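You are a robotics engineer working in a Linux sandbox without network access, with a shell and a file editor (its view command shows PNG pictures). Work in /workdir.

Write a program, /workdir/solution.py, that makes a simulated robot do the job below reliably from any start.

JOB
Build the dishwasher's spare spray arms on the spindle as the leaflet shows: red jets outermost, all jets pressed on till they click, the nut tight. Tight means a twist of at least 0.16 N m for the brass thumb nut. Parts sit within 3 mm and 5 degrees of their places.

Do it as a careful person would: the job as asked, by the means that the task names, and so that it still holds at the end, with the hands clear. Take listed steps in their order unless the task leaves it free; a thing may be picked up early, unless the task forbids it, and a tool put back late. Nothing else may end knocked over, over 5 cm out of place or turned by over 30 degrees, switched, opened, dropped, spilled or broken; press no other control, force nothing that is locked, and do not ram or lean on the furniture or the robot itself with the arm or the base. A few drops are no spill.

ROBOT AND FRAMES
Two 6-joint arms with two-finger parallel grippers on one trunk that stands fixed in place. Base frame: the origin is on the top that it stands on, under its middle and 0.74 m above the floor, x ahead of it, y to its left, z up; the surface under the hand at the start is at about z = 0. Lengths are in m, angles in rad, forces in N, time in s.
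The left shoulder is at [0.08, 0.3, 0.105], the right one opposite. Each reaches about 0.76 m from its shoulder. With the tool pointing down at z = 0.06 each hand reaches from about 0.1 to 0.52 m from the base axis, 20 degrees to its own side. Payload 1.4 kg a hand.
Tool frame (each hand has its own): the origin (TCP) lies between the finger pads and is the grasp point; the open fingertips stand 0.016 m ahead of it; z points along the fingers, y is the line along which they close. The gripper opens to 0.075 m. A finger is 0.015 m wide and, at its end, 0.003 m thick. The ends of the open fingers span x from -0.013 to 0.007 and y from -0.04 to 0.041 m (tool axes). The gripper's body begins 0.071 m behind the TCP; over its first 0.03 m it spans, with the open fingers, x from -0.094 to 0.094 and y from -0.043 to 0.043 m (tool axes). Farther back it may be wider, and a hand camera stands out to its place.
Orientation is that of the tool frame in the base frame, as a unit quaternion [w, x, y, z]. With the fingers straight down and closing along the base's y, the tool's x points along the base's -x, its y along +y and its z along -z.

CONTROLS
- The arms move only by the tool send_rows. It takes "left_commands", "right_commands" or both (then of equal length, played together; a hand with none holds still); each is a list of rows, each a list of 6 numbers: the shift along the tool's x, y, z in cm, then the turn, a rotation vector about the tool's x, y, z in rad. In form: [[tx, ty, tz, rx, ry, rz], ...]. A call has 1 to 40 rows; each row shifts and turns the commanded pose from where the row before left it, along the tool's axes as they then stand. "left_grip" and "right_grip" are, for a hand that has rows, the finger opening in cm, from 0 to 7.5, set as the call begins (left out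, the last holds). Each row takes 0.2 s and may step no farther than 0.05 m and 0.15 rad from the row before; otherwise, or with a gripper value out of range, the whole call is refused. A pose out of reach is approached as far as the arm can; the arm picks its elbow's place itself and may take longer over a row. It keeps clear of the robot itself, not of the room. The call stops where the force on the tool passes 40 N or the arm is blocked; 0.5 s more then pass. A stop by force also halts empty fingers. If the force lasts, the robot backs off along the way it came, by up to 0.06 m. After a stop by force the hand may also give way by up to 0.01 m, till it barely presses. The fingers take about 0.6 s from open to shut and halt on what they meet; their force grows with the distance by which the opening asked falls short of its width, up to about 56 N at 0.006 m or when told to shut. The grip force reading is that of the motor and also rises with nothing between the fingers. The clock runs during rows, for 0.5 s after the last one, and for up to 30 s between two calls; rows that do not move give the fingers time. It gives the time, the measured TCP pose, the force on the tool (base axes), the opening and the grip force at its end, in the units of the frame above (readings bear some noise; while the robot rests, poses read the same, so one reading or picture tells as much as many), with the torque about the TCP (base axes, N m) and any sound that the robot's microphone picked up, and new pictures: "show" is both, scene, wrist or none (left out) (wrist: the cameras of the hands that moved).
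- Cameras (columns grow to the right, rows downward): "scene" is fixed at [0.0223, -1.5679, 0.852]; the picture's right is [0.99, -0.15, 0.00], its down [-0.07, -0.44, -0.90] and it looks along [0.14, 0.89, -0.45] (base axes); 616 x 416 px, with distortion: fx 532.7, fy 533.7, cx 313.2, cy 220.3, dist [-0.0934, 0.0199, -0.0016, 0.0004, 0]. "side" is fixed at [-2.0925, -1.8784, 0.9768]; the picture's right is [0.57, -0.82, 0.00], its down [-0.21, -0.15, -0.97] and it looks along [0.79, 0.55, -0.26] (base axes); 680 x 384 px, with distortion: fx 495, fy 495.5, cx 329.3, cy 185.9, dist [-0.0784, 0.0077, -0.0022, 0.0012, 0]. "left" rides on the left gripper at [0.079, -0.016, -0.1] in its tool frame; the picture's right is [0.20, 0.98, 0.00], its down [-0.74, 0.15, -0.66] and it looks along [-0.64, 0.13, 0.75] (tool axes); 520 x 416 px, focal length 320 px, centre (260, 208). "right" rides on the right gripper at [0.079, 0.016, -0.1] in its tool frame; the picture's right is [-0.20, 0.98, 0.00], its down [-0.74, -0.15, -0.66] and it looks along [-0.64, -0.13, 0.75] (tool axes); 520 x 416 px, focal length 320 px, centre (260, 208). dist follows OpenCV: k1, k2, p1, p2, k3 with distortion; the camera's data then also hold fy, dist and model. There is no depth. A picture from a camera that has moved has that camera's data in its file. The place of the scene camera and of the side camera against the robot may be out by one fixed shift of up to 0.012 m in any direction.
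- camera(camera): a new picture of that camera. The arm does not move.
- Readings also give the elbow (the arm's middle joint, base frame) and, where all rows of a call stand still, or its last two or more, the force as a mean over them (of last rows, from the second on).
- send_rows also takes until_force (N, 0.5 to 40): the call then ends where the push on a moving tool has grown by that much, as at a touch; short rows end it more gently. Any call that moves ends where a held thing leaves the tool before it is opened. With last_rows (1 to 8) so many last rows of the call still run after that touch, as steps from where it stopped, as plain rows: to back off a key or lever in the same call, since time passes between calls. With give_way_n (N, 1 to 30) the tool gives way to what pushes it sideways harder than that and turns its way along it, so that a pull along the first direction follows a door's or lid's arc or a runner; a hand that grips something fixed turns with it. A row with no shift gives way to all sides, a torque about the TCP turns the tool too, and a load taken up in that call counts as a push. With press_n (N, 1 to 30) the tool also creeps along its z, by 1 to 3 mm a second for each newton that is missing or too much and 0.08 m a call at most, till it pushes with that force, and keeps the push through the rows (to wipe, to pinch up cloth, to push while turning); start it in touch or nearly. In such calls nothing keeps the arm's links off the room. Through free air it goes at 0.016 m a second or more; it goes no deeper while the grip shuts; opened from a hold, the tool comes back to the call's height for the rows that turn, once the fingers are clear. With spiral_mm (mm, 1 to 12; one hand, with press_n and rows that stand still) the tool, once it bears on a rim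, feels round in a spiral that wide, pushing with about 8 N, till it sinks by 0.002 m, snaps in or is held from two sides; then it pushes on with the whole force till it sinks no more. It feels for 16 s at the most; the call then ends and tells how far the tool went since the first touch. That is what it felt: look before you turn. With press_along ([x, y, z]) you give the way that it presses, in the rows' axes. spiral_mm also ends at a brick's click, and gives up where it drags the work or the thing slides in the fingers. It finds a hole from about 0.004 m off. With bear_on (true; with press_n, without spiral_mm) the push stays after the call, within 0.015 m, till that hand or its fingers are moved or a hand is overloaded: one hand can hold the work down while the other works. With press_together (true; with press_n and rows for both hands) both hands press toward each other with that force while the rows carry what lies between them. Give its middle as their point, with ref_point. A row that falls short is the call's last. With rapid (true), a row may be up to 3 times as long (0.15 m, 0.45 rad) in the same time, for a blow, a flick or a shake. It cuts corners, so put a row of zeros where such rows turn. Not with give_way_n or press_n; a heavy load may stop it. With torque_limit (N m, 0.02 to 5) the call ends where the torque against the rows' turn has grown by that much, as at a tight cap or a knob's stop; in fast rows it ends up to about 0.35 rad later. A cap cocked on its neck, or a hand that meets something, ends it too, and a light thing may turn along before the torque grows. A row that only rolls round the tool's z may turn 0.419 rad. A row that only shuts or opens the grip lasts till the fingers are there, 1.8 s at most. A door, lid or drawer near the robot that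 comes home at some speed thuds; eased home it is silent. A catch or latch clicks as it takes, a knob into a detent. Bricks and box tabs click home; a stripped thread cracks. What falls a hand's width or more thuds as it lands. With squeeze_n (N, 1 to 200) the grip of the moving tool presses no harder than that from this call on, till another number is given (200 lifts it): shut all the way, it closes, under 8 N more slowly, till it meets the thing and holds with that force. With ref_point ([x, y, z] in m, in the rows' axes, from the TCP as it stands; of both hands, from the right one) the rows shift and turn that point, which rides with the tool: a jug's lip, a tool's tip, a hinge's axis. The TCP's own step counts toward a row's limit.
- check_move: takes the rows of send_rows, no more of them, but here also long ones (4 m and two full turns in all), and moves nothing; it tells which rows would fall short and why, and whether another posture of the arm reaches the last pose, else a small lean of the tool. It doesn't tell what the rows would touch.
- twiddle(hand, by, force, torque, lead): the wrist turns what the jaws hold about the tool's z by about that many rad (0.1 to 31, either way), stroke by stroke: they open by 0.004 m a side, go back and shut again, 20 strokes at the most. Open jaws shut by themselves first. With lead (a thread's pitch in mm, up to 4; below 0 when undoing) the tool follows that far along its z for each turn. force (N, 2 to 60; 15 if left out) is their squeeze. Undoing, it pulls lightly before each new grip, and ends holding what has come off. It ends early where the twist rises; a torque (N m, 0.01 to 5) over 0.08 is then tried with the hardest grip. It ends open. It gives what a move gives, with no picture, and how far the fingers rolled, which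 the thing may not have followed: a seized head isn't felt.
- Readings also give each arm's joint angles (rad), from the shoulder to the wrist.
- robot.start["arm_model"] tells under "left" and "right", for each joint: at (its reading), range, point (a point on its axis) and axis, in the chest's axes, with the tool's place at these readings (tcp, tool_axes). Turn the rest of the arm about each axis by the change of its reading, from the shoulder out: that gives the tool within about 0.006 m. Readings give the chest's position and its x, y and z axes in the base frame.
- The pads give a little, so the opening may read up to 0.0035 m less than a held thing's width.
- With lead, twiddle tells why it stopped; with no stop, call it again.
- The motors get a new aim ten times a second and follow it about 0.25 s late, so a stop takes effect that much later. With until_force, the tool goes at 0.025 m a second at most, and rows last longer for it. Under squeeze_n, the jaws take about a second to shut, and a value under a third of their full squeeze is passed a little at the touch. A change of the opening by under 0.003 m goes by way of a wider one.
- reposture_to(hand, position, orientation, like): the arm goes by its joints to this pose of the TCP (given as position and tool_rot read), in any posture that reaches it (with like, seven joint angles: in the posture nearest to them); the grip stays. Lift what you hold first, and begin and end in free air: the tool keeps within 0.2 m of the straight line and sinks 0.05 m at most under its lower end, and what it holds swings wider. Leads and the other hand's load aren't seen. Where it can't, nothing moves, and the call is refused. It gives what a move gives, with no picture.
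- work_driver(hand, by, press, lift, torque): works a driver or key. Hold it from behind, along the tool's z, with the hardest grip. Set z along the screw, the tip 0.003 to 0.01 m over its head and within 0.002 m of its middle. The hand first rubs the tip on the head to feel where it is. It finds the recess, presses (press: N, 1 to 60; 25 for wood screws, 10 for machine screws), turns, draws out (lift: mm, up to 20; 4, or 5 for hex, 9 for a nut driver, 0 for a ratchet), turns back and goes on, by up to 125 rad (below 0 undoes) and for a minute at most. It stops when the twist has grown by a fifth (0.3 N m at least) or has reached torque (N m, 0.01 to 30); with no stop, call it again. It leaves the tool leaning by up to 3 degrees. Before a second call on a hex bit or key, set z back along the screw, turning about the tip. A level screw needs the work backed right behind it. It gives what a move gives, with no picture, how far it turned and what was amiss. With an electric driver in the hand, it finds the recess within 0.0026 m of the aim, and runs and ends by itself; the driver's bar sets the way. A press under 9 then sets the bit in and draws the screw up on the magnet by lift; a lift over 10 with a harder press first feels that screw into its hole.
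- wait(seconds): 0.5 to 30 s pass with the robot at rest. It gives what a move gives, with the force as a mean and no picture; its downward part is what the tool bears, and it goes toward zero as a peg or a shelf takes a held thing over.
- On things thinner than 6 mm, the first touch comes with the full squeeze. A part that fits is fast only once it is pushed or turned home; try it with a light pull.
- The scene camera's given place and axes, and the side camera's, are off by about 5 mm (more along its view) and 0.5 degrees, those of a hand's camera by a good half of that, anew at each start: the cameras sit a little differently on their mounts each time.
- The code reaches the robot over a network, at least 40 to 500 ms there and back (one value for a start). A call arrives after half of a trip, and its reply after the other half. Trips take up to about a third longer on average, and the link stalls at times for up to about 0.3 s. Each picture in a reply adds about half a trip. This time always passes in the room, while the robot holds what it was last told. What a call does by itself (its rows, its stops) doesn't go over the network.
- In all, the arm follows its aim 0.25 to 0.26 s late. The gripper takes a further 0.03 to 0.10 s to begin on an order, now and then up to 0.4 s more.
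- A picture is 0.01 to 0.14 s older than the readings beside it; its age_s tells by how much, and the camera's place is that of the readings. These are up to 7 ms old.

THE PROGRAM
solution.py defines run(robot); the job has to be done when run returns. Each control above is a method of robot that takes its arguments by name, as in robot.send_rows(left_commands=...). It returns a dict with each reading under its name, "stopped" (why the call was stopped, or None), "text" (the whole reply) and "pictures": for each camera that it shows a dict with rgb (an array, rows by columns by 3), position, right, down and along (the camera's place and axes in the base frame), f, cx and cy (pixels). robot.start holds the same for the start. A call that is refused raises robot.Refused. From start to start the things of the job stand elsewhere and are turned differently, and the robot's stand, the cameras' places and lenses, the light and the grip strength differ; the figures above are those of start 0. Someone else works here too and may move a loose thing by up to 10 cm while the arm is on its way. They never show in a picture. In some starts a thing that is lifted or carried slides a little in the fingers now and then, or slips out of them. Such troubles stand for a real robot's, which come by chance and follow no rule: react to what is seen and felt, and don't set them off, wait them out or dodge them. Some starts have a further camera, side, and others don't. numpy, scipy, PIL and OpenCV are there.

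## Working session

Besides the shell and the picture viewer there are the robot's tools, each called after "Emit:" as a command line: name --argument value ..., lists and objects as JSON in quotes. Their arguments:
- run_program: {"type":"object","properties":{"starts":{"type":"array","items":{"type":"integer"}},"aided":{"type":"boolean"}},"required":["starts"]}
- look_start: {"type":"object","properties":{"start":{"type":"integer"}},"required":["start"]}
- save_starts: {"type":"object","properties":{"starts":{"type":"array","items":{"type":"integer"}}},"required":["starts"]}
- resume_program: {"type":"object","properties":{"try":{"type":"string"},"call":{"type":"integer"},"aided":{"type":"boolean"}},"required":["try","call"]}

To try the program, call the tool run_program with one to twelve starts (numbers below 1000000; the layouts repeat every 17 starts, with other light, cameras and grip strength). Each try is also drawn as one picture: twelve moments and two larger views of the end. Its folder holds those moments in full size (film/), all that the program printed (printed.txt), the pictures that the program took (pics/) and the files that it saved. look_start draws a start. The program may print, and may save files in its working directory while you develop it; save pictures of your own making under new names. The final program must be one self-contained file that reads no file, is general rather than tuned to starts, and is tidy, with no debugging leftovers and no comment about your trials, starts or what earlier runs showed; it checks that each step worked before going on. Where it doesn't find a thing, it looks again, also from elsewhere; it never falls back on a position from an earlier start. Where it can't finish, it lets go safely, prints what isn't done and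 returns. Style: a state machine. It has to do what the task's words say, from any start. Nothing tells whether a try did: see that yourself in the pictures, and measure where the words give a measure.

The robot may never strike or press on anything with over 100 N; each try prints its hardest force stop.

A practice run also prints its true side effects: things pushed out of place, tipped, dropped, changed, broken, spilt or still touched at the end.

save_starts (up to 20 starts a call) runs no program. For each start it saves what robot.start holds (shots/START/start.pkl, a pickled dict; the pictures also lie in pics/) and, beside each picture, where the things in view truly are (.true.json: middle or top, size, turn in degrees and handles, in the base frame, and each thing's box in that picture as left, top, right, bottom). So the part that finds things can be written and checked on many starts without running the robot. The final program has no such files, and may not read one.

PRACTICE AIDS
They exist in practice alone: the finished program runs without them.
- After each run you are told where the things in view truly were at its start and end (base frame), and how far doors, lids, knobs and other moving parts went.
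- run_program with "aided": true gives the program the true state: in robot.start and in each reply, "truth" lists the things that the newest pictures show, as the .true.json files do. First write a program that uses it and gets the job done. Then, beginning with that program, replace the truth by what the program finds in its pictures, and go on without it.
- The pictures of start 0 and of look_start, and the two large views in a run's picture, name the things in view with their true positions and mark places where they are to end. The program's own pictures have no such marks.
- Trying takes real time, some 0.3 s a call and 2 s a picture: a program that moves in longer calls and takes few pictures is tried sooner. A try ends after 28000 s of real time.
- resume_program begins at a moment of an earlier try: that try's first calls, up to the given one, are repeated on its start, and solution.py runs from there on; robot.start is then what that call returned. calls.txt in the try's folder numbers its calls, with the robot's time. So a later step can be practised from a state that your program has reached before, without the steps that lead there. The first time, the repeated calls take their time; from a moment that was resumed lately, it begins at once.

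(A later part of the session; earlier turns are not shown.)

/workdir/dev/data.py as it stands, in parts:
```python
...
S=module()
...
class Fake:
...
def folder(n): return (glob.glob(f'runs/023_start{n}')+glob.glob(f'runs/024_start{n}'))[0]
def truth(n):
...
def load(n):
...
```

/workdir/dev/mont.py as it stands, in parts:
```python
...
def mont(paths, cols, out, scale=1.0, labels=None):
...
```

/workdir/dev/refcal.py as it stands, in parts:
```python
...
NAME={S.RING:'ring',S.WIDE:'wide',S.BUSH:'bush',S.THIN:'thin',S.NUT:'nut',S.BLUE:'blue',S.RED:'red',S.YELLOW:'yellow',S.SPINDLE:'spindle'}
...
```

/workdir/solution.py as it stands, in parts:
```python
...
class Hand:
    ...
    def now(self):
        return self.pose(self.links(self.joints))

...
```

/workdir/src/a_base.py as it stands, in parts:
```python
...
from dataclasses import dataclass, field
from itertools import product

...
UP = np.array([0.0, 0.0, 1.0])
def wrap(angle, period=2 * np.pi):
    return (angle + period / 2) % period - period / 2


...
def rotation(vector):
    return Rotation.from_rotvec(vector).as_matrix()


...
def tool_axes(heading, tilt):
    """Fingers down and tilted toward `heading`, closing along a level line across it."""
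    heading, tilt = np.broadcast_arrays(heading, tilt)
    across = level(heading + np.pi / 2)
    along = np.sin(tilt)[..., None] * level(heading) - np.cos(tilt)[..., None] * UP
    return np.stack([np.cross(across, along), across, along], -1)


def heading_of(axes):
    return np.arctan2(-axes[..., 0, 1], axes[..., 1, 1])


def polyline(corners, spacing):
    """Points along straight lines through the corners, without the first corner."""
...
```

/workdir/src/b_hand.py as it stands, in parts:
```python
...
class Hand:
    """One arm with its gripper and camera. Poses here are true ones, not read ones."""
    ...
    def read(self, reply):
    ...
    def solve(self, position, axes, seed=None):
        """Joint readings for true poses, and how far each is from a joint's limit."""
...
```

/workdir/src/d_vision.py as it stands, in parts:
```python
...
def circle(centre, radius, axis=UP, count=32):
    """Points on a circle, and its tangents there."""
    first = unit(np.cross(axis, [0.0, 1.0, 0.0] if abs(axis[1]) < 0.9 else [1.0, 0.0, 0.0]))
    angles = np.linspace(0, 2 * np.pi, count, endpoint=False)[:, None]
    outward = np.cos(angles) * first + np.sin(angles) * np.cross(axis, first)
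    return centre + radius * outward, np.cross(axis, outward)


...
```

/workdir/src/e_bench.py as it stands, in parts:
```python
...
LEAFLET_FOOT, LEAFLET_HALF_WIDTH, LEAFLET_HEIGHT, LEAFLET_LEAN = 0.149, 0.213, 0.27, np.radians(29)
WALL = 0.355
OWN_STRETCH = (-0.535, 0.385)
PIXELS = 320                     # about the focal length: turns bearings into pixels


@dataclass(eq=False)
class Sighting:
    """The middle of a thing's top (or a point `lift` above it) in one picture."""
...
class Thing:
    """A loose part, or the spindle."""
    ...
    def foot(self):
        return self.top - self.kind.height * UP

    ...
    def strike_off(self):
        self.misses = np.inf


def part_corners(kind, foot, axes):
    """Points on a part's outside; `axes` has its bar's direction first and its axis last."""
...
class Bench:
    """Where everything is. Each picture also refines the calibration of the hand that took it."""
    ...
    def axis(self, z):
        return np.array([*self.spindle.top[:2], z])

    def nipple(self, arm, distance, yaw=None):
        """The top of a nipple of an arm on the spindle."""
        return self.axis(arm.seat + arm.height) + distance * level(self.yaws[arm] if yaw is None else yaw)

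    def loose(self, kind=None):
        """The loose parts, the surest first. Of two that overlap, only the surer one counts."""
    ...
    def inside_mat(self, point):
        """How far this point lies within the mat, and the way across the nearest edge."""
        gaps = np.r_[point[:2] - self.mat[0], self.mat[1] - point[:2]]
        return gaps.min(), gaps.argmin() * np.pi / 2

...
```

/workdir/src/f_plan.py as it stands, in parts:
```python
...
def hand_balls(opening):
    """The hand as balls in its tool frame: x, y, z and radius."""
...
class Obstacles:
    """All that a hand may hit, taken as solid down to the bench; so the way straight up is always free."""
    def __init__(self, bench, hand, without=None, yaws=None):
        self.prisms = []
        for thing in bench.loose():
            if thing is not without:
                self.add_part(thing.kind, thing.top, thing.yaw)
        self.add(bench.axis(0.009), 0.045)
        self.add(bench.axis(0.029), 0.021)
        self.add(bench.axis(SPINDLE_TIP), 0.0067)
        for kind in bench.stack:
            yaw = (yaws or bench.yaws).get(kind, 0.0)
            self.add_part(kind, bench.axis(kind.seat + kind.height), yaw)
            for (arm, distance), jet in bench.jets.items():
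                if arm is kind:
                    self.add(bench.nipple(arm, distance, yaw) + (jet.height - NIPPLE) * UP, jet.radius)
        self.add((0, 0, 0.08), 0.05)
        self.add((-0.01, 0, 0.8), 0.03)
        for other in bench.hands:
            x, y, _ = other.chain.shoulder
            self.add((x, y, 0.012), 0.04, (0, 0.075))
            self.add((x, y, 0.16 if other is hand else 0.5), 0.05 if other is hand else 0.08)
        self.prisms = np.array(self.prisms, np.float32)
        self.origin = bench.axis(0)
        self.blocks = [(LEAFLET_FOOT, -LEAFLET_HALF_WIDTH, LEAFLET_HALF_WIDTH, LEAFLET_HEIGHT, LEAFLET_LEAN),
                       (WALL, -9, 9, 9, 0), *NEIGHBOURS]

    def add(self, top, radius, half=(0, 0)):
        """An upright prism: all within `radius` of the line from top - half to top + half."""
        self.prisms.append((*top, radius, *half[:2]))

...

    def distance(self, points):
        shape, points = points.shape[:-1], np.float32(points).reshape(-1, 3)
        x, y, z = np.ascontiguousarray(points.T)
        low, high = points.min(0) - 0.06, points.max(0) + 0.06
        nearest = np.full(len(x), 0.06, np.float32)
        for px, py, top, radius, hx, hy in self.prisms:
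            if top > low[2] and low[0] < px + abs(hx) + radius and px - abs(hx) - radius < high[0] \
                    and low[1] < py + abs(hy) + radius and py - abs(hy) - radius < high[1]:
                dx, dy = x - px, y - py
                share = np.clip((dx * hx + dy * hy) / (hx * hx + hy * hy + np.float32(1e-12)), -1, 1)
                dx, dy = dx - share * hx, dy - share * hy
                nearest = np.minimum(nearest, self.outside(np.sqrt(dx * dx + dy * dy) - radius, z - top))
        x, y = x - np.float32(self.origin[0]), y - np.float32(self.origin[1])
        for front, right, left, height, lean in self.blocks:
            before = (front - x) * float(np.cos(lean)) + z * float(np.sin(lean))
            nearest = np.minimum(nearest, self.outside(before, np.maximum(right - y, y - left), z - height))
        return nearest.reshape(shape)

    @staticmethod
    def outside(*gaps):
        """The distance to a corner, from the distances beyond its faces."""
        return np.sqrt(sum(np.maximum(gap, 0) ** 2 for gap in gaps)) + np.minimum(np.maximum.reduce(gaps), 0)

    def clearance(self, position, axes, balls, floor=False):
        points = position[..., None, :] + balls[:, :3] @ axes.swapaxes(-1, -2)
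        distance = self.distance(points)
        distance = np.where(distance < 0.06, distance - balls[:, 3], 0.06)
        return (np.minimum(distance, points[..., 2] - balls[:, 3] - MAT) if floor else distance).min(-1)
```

```bash
cd /workdir; python3 - <<'E'
s=open('src/e_bench.py').read()
s=s.replace("OWN_STRETCH = (-0.535, 0.385)\n","""OWN_STRETCH = (-0.535, 0.385)
# Their room, as blocks that are open to the back: front, right, left, height and lean of the front.
NEIGHBOURS = ((-0.18, 0.395, 9, 0.07, 0), (-0.14, 0.57, 9, 0.14, 0), (0.149, 0.51, 9, 0.27, LEAFLET_LEAN),
              (-0.3, -9, -0.56, 0.12, 0), (0.06, -9, -0.58, 0.27, LEAFLET_LEAN))
""")
open('src/e_bench.py','w').write(s)
s=open('src/f_plan.py').read()
s=s[:s.index("    def distance(self, points):")]
s=s.replace("""        for kind in bench.stack:
            yaw =""","""        for kind in bench.stack:
            if kind is without:
                continue
            yaw =""")
s+='''    @staticmethod
    def outside(*gaps):
        """The distance to a corner, from the distances beyond its faces."""
        return np.sqrt(sum(np.maximum(gap, 0) ** 2 for gap in gaps)) + np.minimum(np.maximum.reduce(gaps), 0)

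    def clearance(self, position, axes, balls, floor=False):
        """For each tool pose, how near the balls come to anything, up to 0.05 m."""
        points = np.float32(position[..., None, :] + balls[:, :3] @ axes.swapaxes(-1, -2))
        x, y, z = np.ascontiguousarray(np.moveaxis(points, -1, 0))
        sizes = np.float32(balls[:, 3])
        low, high = ([extreme(a + sign * (sizes + 0.05), initial=-sign * 9) for a in (x, y, z)]
                     for extreme, sign in ((np.min, -1), (np.max, 1)))
        nearest = z - MAT if floor else np.full_like(z, 9)
        for px, py, top, radius, hx, hy in self.prisms:
            if top > low[2] and low[0] < px + abs(hx) + radius and px - abs(hx) - radius < high[0] \\
                    and low[1] < py + abs(hy) + radius and py - abs(hy) - radius < high[1]:
                dx, dy = x - px, y - py
                share = np.clip((dx * hx + dy * hy) / (hx * hx + hy * hy + np.float32(1e-12)), -1, 1)
                dx, dy = dx - share * hx, dy - share * hy
                nearest = np.minimum(nearest, self.outside(np.sqrt(dx * dx + dy * dy) - radius, z - top))
        x, y = x - np.float32(self.origin[0]), y - np.float32(self.origin[1])
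        for front, right, left, height, lean in self.blocks:
            before = (front - x) * float(np.cos(lean)) + z * float(np.sin(lean))
            nearest = np.minimum(nearest, self.outside(before, np.maximum(right - y, y - left), z - height))
        return np.minimum((nearest - sizes).min(-1), 0.05)


def column(hand, obstacles, balls, position, axes, seed=None):
    """Postures from a pose straight up, till the hand is well clear or can go no higher."""
    positions = position + np.arange(13)[:, None] * 0.01 * UP
    axes = np.broadcast_to(axes, (13, 3, 3))
    joints, room = hand.solve(positions, axes, seed)
    enough = (obstacles.clearance(positions, axes, balls, floor=True) > 0.03)[:-1] | (room[1:] < 0.03)
    return joints[:np.append(enough, True).argmax() + 1]


def route(hand, obstacles, balls, start, end):
    """Corners of a clear way between two postures, by way of raised ones. None if there is none."""
    def raised(joints):
        steps = [amount * np.array([0, -1, fold, droop, 0, 0])
                 for amount in (0.12, 0.25, 0.4, 0.6) for fold, droop in ((0, 0), (0, 1), (0.7, 0))]
        return [joints] + [np.clip(joints + step, hand.chain.low + 0.05, hand.chain.high - 0.05) for step in steps]

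    def gaps(path):
        return obstacles.clearance(*hand.planned(path), balls, floor=True)

    def cost(a, b, least):
        clear = gaps(polyline([a, b], 0.035))
        crowding = np.sum(np.maximum(0.03 - clear, 0) ** 2) / 0.02 ** 2
        return np.linalg.norm(b - a) + crowding if clear.min() > least else np.inf

    lows = [min(0.006, gaps(joints) - 0.002) for joints in (start, end)]
    outs, ins = ([(cost(joints, via, least), via) for via in raised(joints)] for joints, least in zip((start, end), lows))
    best, way = np.inf, None
    pairs = [(first + second, np.linalg.norm(a - b), a, b) for first, a in outs for second, b in ins]
    for ends, length, a, b in sorted(pairs, key=lambda pair: pair[0] + pair[1]):
        if ends + length > best - 0.05 or ends == np.inf:
            break
        total = ends + cost(a, b, min(lows))
        if total < best:
            best, way = total, [start, a, b, end]
    return way


# ---------------------------------------------------------------------------- choosing grasps

GRASP_POINT = np.array([0.0, 0.0, 0.014])     # near the fingers' ends; it goes on the part's axis
TILTS = (0.0, 0.15, 0.3, 0.45, 0.6)
YAWS = np.radians(np.arange(0, 360, 15))
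STROKE = 6                                    # of the nut, in steps of YAWS
HOVER = 0.04


def jaw_gap(kind):
    return 2 * kind.radius + 0.014


@dataclass(eq=False)
class Hold:
    """How a part sits in a hand: its foot and its axes in the tool frame."""
    kind: Kind
    foot: np.ndarray
    axes: np.ndarray
    tilt: float

    @classmethod
    def planned(cls, kind, tilt, skew=0.0, higher=0.0, outward=0.0):
        tool = tool_axes(skew, tilt)
        height = kind.grip + higher + 0.007 * abs(np.sin(tilt)) + 0.002 * np.cos(tilt)
        return cls(kind, GRASP_POINT - np.array([outward, 0, height]) @ tool, tool.T, tilt)

    def tool_pose(self, foot, yaw):
        """Where the tool has to be for the part to stand upright there."""
        axes = rotation(np.multiply.outer(yaw, UP)) @ self.axes.T
        return foot - axes @ self.foot, axes

    def corners(self):
        return part_corners(self.kind, self.foot, self.axes)

    def balls(self):
        return np.insert(self.corners(), 3, 0.003, axis=1)


@dataclass(eq=False)
class Goal:
    """Where a part's foot is to go, and from how far above it is lowered."""
    foot: np.ndarray
    hover: float
    yaw: float = None        # wanted of an arm
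    nipple: tuple = None     # (arm, distance) for a jet
    aside: bool = False      # only put down on the mat


@dataclass(eq=False)
class Plan:
    cost: float
    hand: Hand
    thing: Thing
    goal: Goal
    hold: Hold
    pick_yaw: float
    place_yaw: float


def rate(hand, obstacles, holds, foot, yaws, hover, opening, lift=0.0):
    """The cost of each hold at each yaw: infinite where the hand can't be there and straight above."""
    position, axes = (np.array(part) for part in zip(*(hold.tool_pose(foot, yaws) for hold in holds)))
    costs = np.full(position.shape[:2], np.inf)
    away = position - hand.chain.shoulder
    near = (np.linalg.norm(away[..., :2], axis=-1) < 0.68) & \\
           (np.abs(wrap(heading_of(axes) - np.arctan2(away[..., 1], away[..., 0]))) < 2.3)
    if near.any():
        position, axes = position[near], axes[near]
        joints, room = hand.solve(np.stack([position, position + hover * UP]), np.stack([axes, axes]))
        room = room.min(0)
        clear = np.zeros(len(room))
        clear[room > 0.035] = obstacles.clearance(position[room > 0.035] + lift * UP, axes[room > 0.035], hand_balls(opening))
        strain = 0.04 * joints[0, :, 5] ** 2 + 8 * np.maximum(np.linalg.norm(away[near][:, :2], axis=1) - 0.4, 0) ** 2
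        costs[near] = np.where(clear > 0.0025, (0.008 / np.maximum(clear, 0.001)) ** 2 + 0.02 / np.abs(room) + strain, np.inf)
    return costs


def grasps(kind):
    return list(product(TILTS, (-0.4, -0.2, 0.0, 0.2, 0.4) if kind.is_arm else (0.0,)))


def pick_options(bench, hand, thing, arm_yaws=None):
    """For each grasp: the cost of picking a thing up so, the hold and the best yaw."""
    kind, yaws = thing.kind, YAWS
    inside, across_edge = bench.inside_mat(thing.top)
    if kind.is_arm:
        yaws = thing.yaw + np.array([0, np.pi])
    elif -kind.radius - 0.001 < inside < 0.001:     # it leans on the mat's edge; the pads set it upright
        yaws = across_edge + np.pi / 2 + np.add.outer([0, np.pi], [-0.25, 0, 0.25]).ravel()
    higher = max(0.0, MAT - thing.foot[2]) if inside > -kind.radius - 0.015 else 0.0
    holds = [Hold.planned(kind, tilt, skew, higher) for tilt, skew in grasps(kind)]
    obstacles = Obstacles(bench, hand, thing, arm_yaws)
    costs = rate(hand, obstacles, holds, thing.foot, yaws, HOVER, jaw_gap(kind))
    if obstacles.clearance(*holds[0].tool_pose(thing.foot + 0.032 * UP, yaws[0]), holds[0].balls()) < 0.003:
        costs[:] = np.inf
    return [(row.min() + 0.8 * hold.tilt ** 2, hold, yaws[row.argmin()]) for row, hold in zip(costs, holds)]


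def place_options(bench, hand, holds, goal, without=None):
    """For each hold: the cost of bringing the part to a goal so, and the best yaw."""
    kind = holds[0].kind
    yaws = YAWS + (goal.yaw or 0.0)
    costs = rate(hand, Obstacles(bench, hand, without), holds, goal.foot, yaws, goal.hover, jaw_gap(kind),
                 0.0 if goal.aside else 0.008)
    if goal.yaw is not None:
        astray = np.abs(wrap(YAWS, np.pi))
        costs = costs + np.where(astray < 0.01, 0, np.inf if goal.aside else 3 + 2 * astray)
    if kind is NUT and not goal.aside:
        costs = np.max([np.roll(costs, step, axis=1) for step in range(STROKE + 1)], axis=0)
    return [(row.min(), yaws[row.argmin()]) for row in costs]


def carries(bench, things, goals, arm_yaws=None):
    """The best plan for each thing to each goal, by one hand; its cost is infinite if there is none."""
    holds = [Hold.planned(things[0].kind, tilt, skew) for tilt, skew in grasps(things[0].kind)]
    plans = {}
    for hand in bench.hands:
        picks = {thing: pick_options(bench, hand, thing, arm_yaws) for thing in things}
        for goal in goals:
            places = place_options(bench, hand, holds, goal, things[0] if len(things) == 1 else None)
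            for thing in things:
                options = [Plan(first + second, hand, thing, goal, hold, pick_yaw, place_yaw)
                           for (first, hold, pick_yaw), (second, place_yaw) in zip(picks[thing], places)]
                plans[thing, goal] = min(options + [plans.get((thing, goal), options[0])], key=lambda plan: plan.cost)
    return plans


def plan_fitting(bench, things, goals):
    """The first carry of the best pairing of things with goals."""
    plans = carries(bench, things, goals)
    count = min(len(things), len(goals))
    pairings = [[plans[pair] for pair in zip(chosen, order)]
                for chosen in combinations(things, count) for order in permutations(goals, count)]
    return min(min(pairings, key=lambda pairing: sum(min(plan.cost, 30) for plan in pairing)), key=lambda plan: plan.cost)


def free_spots(bench, kind, without=None):
    """Goals on the mat with room around them, the roomiest first."""
    obstacles = Obstacles(bench, bench.hands[0], without)
    xs, ys = (np.arange(low + 0.03, high - 0.03, 0.03) for low, high in bench.mat.T)
    spots = np.array([(x, y, MAT) for x in xs for y in ys])
    yaw = np.pi / 2 if kind.is_arm else 0.0
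    corners = np.insert(part_corners(kind, np.zeros(3), np.eye(3)), 3, 0.0, axis=1)
    room = obstacles.clearance(spots, rotation(yaw * UP), corners)
    reach = np.max([np.linalg.norm((spots - hand.chain.shoulder)[:, :2], axis=1) for hand in bench.hands], axis=0)
    usable = (room > 0.02) & (np.array([bench.inside_mat(spot)[0] for spot in spots]) > 0.025)
    order = np.argsort(np.maximum(reach, 0.42) - 3 * room)
    return [Goal(spots[i], HOVER, yaw if kind.is_arm else None, aside=True) for i in order if usable[i]]


def plan_relay(bench, thing, goals):
    """A carry to a spot from which a hand can take the thing on to a goal."""
    best = None
    for spot in free_spots(bench, thing.kind, thing)[:8]:
        first = carries(bench, [thing], [spot])[thing, spot]
        if first.cost < np.inf:
            there = Thing(thing.kind, spot.foot + thing.kind.height * UP, spot.yaw or 0.0)
            first.cost += min(plan.cost for plan in carries(bench, [there], goals).values())
        if best is None or first.cost < best.cost:
            best = first
        if best.cost < 4:
            break
    return best if best is not None and best.cost < np.inf else None


def plan_turn(bench, arm, angle):
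    """A hand and a hold for turning an arm on the spindle between loosely closed fingers."""
    places = (np.array(arm.nipples[1:]) + arm.nipples[:-1]) / 2
    holds = [Hold.planned(arm, tilt, skew, outward=outward)
             for tilt in TILTS for skew in (0.0, np.pi) for outward in places if outward]
    yaws = bench.yaws[arm] + np.linspace(0, angle, 5)
    options = []
    for hand in bench.hands:
        costs = rate(hand, Obstacles(bench, hand, arm), holds, bench.axis(arm.seat), yaws, 0.03, 2 * arm.half_width + 0.016)
        options += [(row.max() + 0.8 * hold.tilt ** 2, hand, hold) for row, hold in zip(costs, holds)]
    cost, hand, hold = min(options, key=lambda option: option[0])
    return (hand, hold) if cost < np.inf else None


def plan_unblocking(bench, things):
    """Turns of the arms on the spindle that let a hand get at one of these things, or None."""
    angles = np.radians([0, 20, -20, 40, -40, 65, -65, 90])
    best, least = None, np.inf
    for turns in sorted(product(angles, repeat=len(bench.yaws)), key=lambda t: np.abs(t).sum() + np.count_nonzero(t))[1:]:
        effort = 2 * (np.abs(turns).sum() + np.count_nonzero(turns))
        if effort > least:
            break
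        yaws = {arm: yaw + turn for (arm, yaw), turn in zip(bench.yaws.items(), turns)}
        cost = effort + min(option[0] for hand in bench.hands for thing in things
                            for option in pick_options(bench, hand, thing, yaws))
        if cost < least:
            best, least = yaws, cost
    return best
'''
open('src/f_plan.py','w').write(s)
s=open('src/a_base.py').read()
s=s.replace("from itertools import product","from itertools import combinations, permutations, product")
open('src/a_base.py','w').write(s)
E
cat > dev/ev_plan.py <<'E'
import sys,time; sys.path.insert(0,'dev')
from refcal import *
KN={v:k for k,v in NAME.items()}
def bench(n):
    log=pickle.load(open(folder(n)+'/calls.pkl','rb')); fake=Fake(log[0][2]); L,mat,E=pickle.load(open(f'dev/map{n}.pkl','rb'))
    H=[S.Hand(fake,s) for s in('right','left')]
    for h in H: h.error=E[h.side]
    B=S.Bench(H); T=truth(n)
    for k,p,yaw,_ in T:
        t=S.Thing(KN[k],p,yaw,[S.Sighting(KN[k],None,None,None,1)]*3); B.things.append(t)
    B.spindle=B.things[-1]; B.mat=B.spindle.top[:2]+np.array([[-.175,-.345],[.134,.345]]); return B
def goals(B,k):
    if k.is_jet:
        arm=S.THIN if k is S.YELLOW else S.WIDE
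        ds=[d for d in arm.nipples if (arm,d) not in B.jets and (k is S.YELLOW or (abs(d)>.12)==(k is S.RED))]
        return [S.Goal(B.nipple(arm,d)-S.NIPPLE*S.UP,.024,nipple=(arm,d)) for d in ds]
    return [S.Goal(B.axis(k.seat),.124-k.seat,{S.WIDE:np.pi/2,S.THIN:0.}.get(k))]
PARK=np.array([-0.9,-0.2,1.8,1.4,1.57,0.0])
def way(B,h,q,pose,balls,without):
    O=S.Obstacles(B,h,without); up=S.column(h,O,balls,*h.planned(q),q); dn=S.column(h,O,balls,*pose); w=S.route(h,O,balls,up[-1],dn[-1])
    if w is None: return dn[0],'NOWAY'
    return dn[0],'%2d'%(1000*O.clearance(*h.planned(S.polyline(w,.03)),balls,True).min())
if __name__=='__main__':
  for n in map(int,sys.argv[1:]):
    B=bench(n); t0=time.time(); out=[]; Q={h:PARK for h in B.hands}
    for k in S.PARTS:
        for it in range(12):
            G=goals(B,k); L=B.loose(k)
            if not L: break
            p=S.plan_fitting(B,L,G); tag=''
            if p.cost>12:
                r=S.plan_relay(B,p.thing,G)
                if r and r.cost+6<p.cost: p=r; tag='RELAY'
            if p.cost>12 and B.yaws:
                y=S.plan_unblocking(B,L)
                if y:
                    out.append('TURN(%.0f)'%p.cost+str([(int(np.degrees(y[a]-B.yaws[a])),S.plan_turn(B,a,np.clip(y[a]-B.yaws[a],-.8,.8)) is not None) for a in y if y[a]!=B.yaws[a]])); B.yaws=y; continue
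            if p.cost==np.inf: out.append('FAIL '+NAME[k]); break
            h=p.hand; hb=S.hand_balls(S.jaw_gap(k))
            for o in B.hands:
                if o is not h: Q[o]=PARK
            q,w1=way(B,h,Q[h],p.hold.tool_pose(p.thing.foot+S.HOVER*S.UP,p.pick_yaw),hb,None)
            Q[h],w2=way(B,h,q,p.hold.tool_pose(p.goal.foot+p.goal.hover*S.UP,p.place_yaw),np.vstack([S.hand_balls(2*k.radius),p.hold.balls()]),p.thing)
            out.append(f"{tag}{NAME[k][:2]}{h.side[0].upper()}{p.hold.tilt*100:.0f}:{p.cost:.1f}({w1},{w2})"+('!yaw%d'%np.degrees(S.wrap(p.place_yaw-p.goal.yaw,np.pi)) if k.is_arm and abs(S.wrap(p.place_yaw-p.goal.yaw,np.pi))>.01 else ''))
            if p.goal.aside: p.thing.top=p.goal.foot+k.height*S.UP; p.thing.yaw=p.place_yaw; continue
            p.thing.strike_off()
            if k.is_jet: B.jets[p.goal.nipple]=k
            else: B.stack.append(k)
            if k.is_arm: B.yaws[k]=p.place_yaw
    print(n,'%.0fs'%(time.time()-t0),' '.join(out),'| fix',[S.plan_turn(B,a,.1) is not None for a in B.yaws],flush=True)
E
python3 dev/ev_plan.py 0 2 4 6 8 10 12 14 16 > /tmp/o1 2>&1 & python3 dev/ev_plan.py 1 3 5 7 9 11 13 15 > /tmp/o2 2>&1; wait; cat /tmp/o1 /tmp/o2
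```

```text
0 25s riL45:0.9(28,26) wiR15:0.5(33,28) blL15:0.6(39,28) blL30:0.6(32,26) blR30:0.8(39,31) blR30:0.9(29,28) reL15:0.8(27,27) reR15:0.9(38,28) buR30:0.7(27,27) thR15:0.6(32,27) yeR30:0.8(32,31) yeR30:0.8(29,29) yeR15:0.8(30,29) TURN(inf)[(-20, True)] yeR15:2.5(28,13) TURN(inf)[(-20, True)] nuR15:0.6(23,28) | fix [True, True]
2 41s riL30:0.8(33,31) wiL60:0.8(34,30) blL30:0.7(27,29) TURN(inf)[(19, True)] blL0:0.8(30,33) TURN(inf)[(-40, True)] blL60:2.0(32,30) FAIL blue reL30:0.8(30,32) reL0:3.0(18,24) buR45:0.9(33,30) thL30:0.4(34,30) yeR45:0.8(28,27) yeR60:1.6(30,29) TURN(inf)[(-20, True)] yeL60:1.3(30,27) yeL60:1.9(33,32) nuR60:0.8(31,30) | fix [True, True]
4 35s riL45:0.9(34,31) wiL30:0.4(32,30) blL15:0.7(27,33) blL15:0.8(28,29) blR60:1.6(31,31) TURN(inf)[(-40, True)] blL60:1.6(31,32) reR30:0.6(39,27) reL30:0.7(39,32) TURN(inf)[(19, True)] buL30:0.8(27,26) thR45:0.8(18,20) yeR30:0.8(27,31) yeL45:1.0(39,29) yeR0:1.9(38,31) TURN(inf)[(40, True)] yeR60:2.0(31,13) nuR45:0.6(26,31) | fix [True, True]
6 19s riR45:0.9(26,28) wiR30:0.4(33,30) blR0:0.7(25,30) blR30:0.7(29,33) blR0:0.8(22,27) blR60:1.2(32,30) reR30:0.7(28,32) reR15:1.0(32,30) buR45:1.2(33,30) thR15:0.4(35,25) yeR30:0.7(28,32) yeR30:0.8(29,28) yeR30:0.8(26,29) yeR15:0.8(32,27) nuR45:0.8(27,30) | fix [True, True]
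8 23s riR45:1.0(27,27) wiR30:0.4(33,30) blR30:0.8(36,33) blR15:0.8(30,33) blR15:0.9(29,28) blR15:1.0(33,30) reL45:0.8(27,25) TURN(inf)[(20, True)] reR15:0.9(31,28) buR45:0.8(30,27) thR30:0.5(34,30) yeR30:0.7(28,27) yeR30:0.8(28,29) yeR15:0.8(32,30) yeR45:1.1(32,27) nuR45:0.7(29,27) | fix [True, True]
10 43s riR30:0.9(33,28) wiR30:0.4(33,28) blR30:0.8(28,31) blR45:0.9(30,26) blR15:1.1(29,30) TURN(inf)[(-20, True)] blR0:0.8(29,26) reL45:0.9(29,28) reR15:1.0(32,29) buR0:10.2(29,20) TURN(inf)[(40, True)] thR15:0.5(32,16) yeR30:0.7(33,27) yeR15:0.7(30,26) TURN(inf)[(-20, True)] yeR15:0.9(32,23) TURN(inf)[(-65, True)] yeR60:1.4(28,31) nuR30:0.5(31,28) | fix [False, True]
12 38s riL45:0.9(34,31) wiL0:0.6(32,20) blL15:0.6(34,32) blL60:0.9(30,27) TURN(inf)[(19, True)] blL0:0.8(33,33) blL60:1.0(30,28) reL15:0.7(32,32) reL30:0.8(27,32) buL45:1.1(33,29) TURN(inf)[(-19, True)] thL30:0.9(31,30) yeL30:0.8(30,30) yeL15:0.9(32,26) yeR45:1.5(33,23) TURN(inf)[(-20, True)] yeL60:1.4(30,28) nuL60:9.4(34,31) | fix [True, True]
Traceback (most recent call last):
  File "/workdir/dev/ev_plan.py", line 28, in <module>
    G=goals(B,k); L=B.loose(k)
  File "/workdir/dev/ev_plan.py", line 16, in goals
    return [S.Goal(B.nipple(arm,d)-S.NIPPLE*S.UP,.024,nipple=(arm,d)) for d in ds]
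                   ~~~~~~~~^^^^^^^
  File "/tmp/sol_3923.py", line 772, in nipple
    return self.axis(arm.seat + arm.height) + distance * level(self.yaws[arm] if yaw is None else yaw)
                                                               ~~~~~~~~~^^^^^
KeyError: Kind(name='thin rinse arm', radius=0.0158, height=0.02, hole=0.007, count=1, seat=0.08, grip=0.004, half_length=0.13, half_width=0.0075, nipples=(-0.112, -0.061, 0.061, 0.112), shades=(60, 200))
1 22s riR45:1.0(32,31) wiR15:0.4(33,29) blR15:0.8(29,32) blR60:1.0(30,30) blR60:1.2(29,31) TURN(inf)[(20, True)] blR0:0.7(33,32) reR15:0.7(39,32) reR30:1.0(33,29) buR45:0.9(32,30) thR15:0.4(33,27) yeR30:0.7(30,29) yeR15:0.7(27,33) yeR60:5.5(35,28) TURN(inf)[(40, True)] yeR15:1.8(29,23) nuR15:0.5(31,31) | fix [True, True]
3 31s riL45:1.0(32,31) wiR30:0.4(33,29) blL15:0.6(31,33) blR0:0.7(38,28) blL60:1.1(18,21) TURN(inf)[(-20, True)] blR15:0.7(30,28) reL15:0.7(25,32) reR45:0.9(29,26) buR30:0.7(28,30) thR15:0.5(38,29) yeR15:0.8(39,27) yeR30:0.8(30,29) yeR0:4.6(26,32) TURN(inf)[(-20, True)] yeL60:1.8(30,23) TURN(inf)[(-20, True)] nuR15:1.1(36,31) | fix [True, True]
5 50s riR30:0.8(33,26) wiL60:1.3(26,30) blR15:0.7(39,31) blL30:0.8(28,26) blL45:1.0(32,32) TURN(inf)[(65, True)] blL60:2.1(31,32) reL30:0.6(28,26) reR30:0.9(26,31) buR30:1.0(34,30) TURN(inf)[(-19, True)] thR30:0.5(35,28) yeR30:0.7(39,31) yeR30:0.8(27,29) yeR60:5.4(28,30) TURN(inf)[(-40, True), (40, True)] yeR60:2.8(33,31) nuR30:0.6(30,31) | fix [True, True]
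7 38s riL30:0.9(36,31) wiL30:0.4(32,29) blL15:0.6(26,33) blL30:0.7(39,33) blL0:0.8(32,32) blL60:1.0(30,32) reL0:0.7(31,31) TURN(inf)[(-19, True)] reL30:0.8(36,32) FAIL bush thR45:0.7(35,30) yeR30:0.9(31,33) yeR45:1.0(29,31) yeL60:1.8(35,32) TURN(inf)[(-40, True)] yeR60:2.9(34,22) nuR45:0.7(31,31) | fix [True, True]
9 33s riL45:0.9(34,31) wiR45:0.5(32,29) blR30:0.8(29,33) blL45:0.9(31,32) blR45:1.1(39,28) blL0:1.6(28,28) reR30:0.9(39,28) TURN(inf)[(-20, True)] reL60:2.2(35,32) buR30:0.9(38,26) thR45:0.5(35,19) yeR30:0.9(36,31) yeR45:1.0(27,31) yeR0:1.4(30,13) TURN(inf)[(20, True)] yeR60:1.1(21,28) TURN(inf)[(40, True)] nuL60:0.8(31,31) | fix [True, True]
11 22s riR30:0.8(30,29) wiR30:0.5(33,28) blR45:1.1(31,33) blR60:1.2(26,31) blR0:1.7(30,31) TURN(inf)[(20, True)] blR0:1.0(28,26) reR30:0.7(39,32) reR15:0.9(28,28) buR60:1.0(26,29) thR30:0.5(35,30) yeR30:0.7(30,28) yeR30:0.8(27,28) yeR60:1.4(30,28) yeR60:2.5(35,30) nuR30:0.6(27,28) | fix [True, True]
13 29s riL60:1.3(29,26) wiR30:0.5(32,27) blL30:0.6(39,29) blL15:0.7(28,30) blL30:0.9(32,27) blL0:1.0(28,29) reL15:0.7(28,31) TURN(inf)[(-20, True)] reL60:1.7(31,26) buR15:0.8(30,30) thR15:0.5(35,30) yeR15:0.8(32,27) yeR30:0.9(33,33) yeR15:0.9(31,33) yeR60:1.3(30,30) TURN(inf)[(-40, True)] nuR60:0.8(31,27) | fix [True, True]
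15 29s riL30:0.8(33,25) wiL30:0.6(31,27) blL15:0.7(30,30) blL45:0.8(27,26) blL15:0.9(29,31) blL0:1.0(29,30) reL0:0.8(33,32) reL30:0.9(27,32) buL30:0.7(27,27) thR45:0.7(35,27) yeL45:0.9(26,26) yeL15:3.4(16,15) TURN(inf)[(-20, True)] yeL60:1.4(29,32) FAIL yellow nuR45:0.7(27,21) | fix [True, True]
```

```bash
cd /workdir; cat > /tmp/b.py <<'E'
import sys; sys.path.insert(0,'dev')
from ev_plan import *
for n,k,stack in ((2,S.BLUE,[S.RING,S.WIDE]),(7,S.BUSH,[S.RING,S.WIDE]),(14,S.THIN,[S.RING,S.WIDE,S.BUSH]),(15,S.YELLOW,[]),(10,S.BUSH,[S.RING,S.WIDE]),(12,S.NUT,[])):
    B=bench(n)
    for t in B.loose(k):
        print(n,NAME[k],(t.top-B.spindle.top).round(3),[np.round([o[0] for o in S.pick_options(B,h,t)][::(5 if k.is_arm else 1)],1) for h in B.hands])
E
python3 /tmp/b.py; python3 - <<'E'
import glob,json,numpy as np
R=[]
for f in glob.glob('/workdir/runs/02[34]*/pics/000_s*.json')+glob.glob('/workdir/shots/*/pics/*_s*.json'):
    if 'true' in f: continue
    d=json.load(open(f)); p=np.array(d['position']); R.append((d.get('f',d.get('fx',0))/min(np.linalg.norm(p-[.4,s,.2]) for s in(-.3,.3)),f))
print(sorted(R)[-8:])
E
```

```text
2 blue [0.06 0.02 0.01] [array([inf, inf, inf, inf, inf]), array([inf, inf, inf, inf, inf])]
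2 blue [0.01 0.11 0.01] [array([inf, inf, inf, inf, 0.8]), array([0.1, 0.1, 0.2, 0.3, 0.4])]
2 blue [-0.03  0.05  0.01] [array([inf, inf, inf, inf, inf]), array([inf, inf, 2.8, 1.2, 0.9])]
2 blue [-0.08 -0.04  0.01] [array([0.2, 0.2, 0.2, 0.3, 0.4]), array([0.2, 0.2, 0.2, 0.3, 0.4])]
7 bush [ 0.06 -0.    0.01] [array([inf, inf, inf, inf, inf]), array([inf, inf, inf, inf, inf])]
14 thin [-0.02 -0.06  0.01] [array([inf, inf, inf, inf, inf]), array([inf, inf, inf, inf, inf])]
15 yellow [-0.22 -0.08  0.01] [array([0.1, 0.2, 0.3, 0.3, 0.4]), array([0.1, 0.2, 0.3, 0.3, 0.4])]
15 yellow [ 0.03 -0.14  0.01] [array([0.1, 0.1, 0.1, 0.2, 0.3]), array([0.3, 0.2, 0.2, 0.3, 0.4])]
15 yellow [0.07 0.03 0.01] [array([inf, inf, inf, 0.8, 0.9]), array([0.4, 0.4, 0.4, 0.5, 0.6])]
15 yellow [ 0.29 -0.26  0.01] [array([inf, inf, inf, inf, inf]), array([inf, inf, inf, inf, inf])]
10 bush [0.07 0.   0.01] [array([9.4, inf, 7.1, inf, inf]), array([inf, inf, inf, inf, inf])]
12 nut [-0.05  0.07  0.01] [array([inf, inf, inf, inf, 0.7]), array([0.2, 0.2, 0.3, 0.3, 0.4])]
[(np.float64(561.0174800916037), '/workdir/runs/023_start6/pics/000_scene.json'), (np.float64(561.0174800916037), '/workdir/shots/6/pics/000_scene.json'), (np.float64(582.7201723020949), '/workdir/runs/023_start4/pics/000_scene.json'), (np.float64(582.7201723020949), '/workdir/shots/4/pics/000_scene.json'), (np.float64(584.9197516241419), '/workdir/runs/024_start14/pics/000_scene.json'), (np.float64(584.9197516241419), '/workdir/shots/14/pics/000_scene.json'), (np.float64(668.8966573434535), '/workdir/runs/023_start2/pics/000_side.json'), (np.float64(668.8966573434535), '/workdir/shots/2/pics/000_side.json')]
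```

```bash
cd /workdir; cat > /tmp/b.py <<'E'
import sys; sys.path.insert(0,'dev')
from ev_plan import *
ims=[]
for n,c in ((2,'side'),(14,'scene'),(4,'scene'),(6,'scene')):
    B=bench(n); st=pickle.load(open(folder(n)+'/calls.pkl','rb'))[0][2]; p=st['pictures'][c]; im=cv2.imread(folder(n)+f'/pics/000_{c}.png')[...,::-1].copy()
    R=np.array([p['right'],p['down'],p['along']]); K=np.array([[p['f'],0,p['cx']-.5],[0,p.get('fy',p['f']),p['cy']-.5],[0,0,1]])
    pr=lambda X: cv2.projectPoints((X-p['position'])@R.T,np.zeros(3),np.zeros(3),K,np.array(p.get('dist',[0]*5),float))[0][:,0]
    for h in B.hands:
        P,A=h.now(); b=S.hand_balls(.075); X=P+b[:,:3]@A.T; u=pr(X); sc=p['f']/((P-p['position'])@R[2]); c0=pr((P+A@[0,0,-.09])[None])[0]; z=190/(.17*sc)
        w=cv2.warpAffine(im,np.array([[z,0,190-z*c0[0]],[0,z,190-z*c0[1]]]),(380,380),flags=cv2.INTER_CUBIC); w=(255*(w/255.)**.5).astype(np.uint8)
        for q,r in zip((u-c0)*z+190,b[:,3]):
            if r==0 or r>.02: cv2.circle(w,tuple(q.astype(int).tolist()),int(r*sc*z),(255,0,0),1)
            else: cv2.circle(w,tuple(q.astype(int).tolist()),1,(0,255,0),1)
        ims.append(w)
mont(ims,4,'/tmp/m.png')
E
python3 /tmp/b.py
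```

```text
(no output)
```

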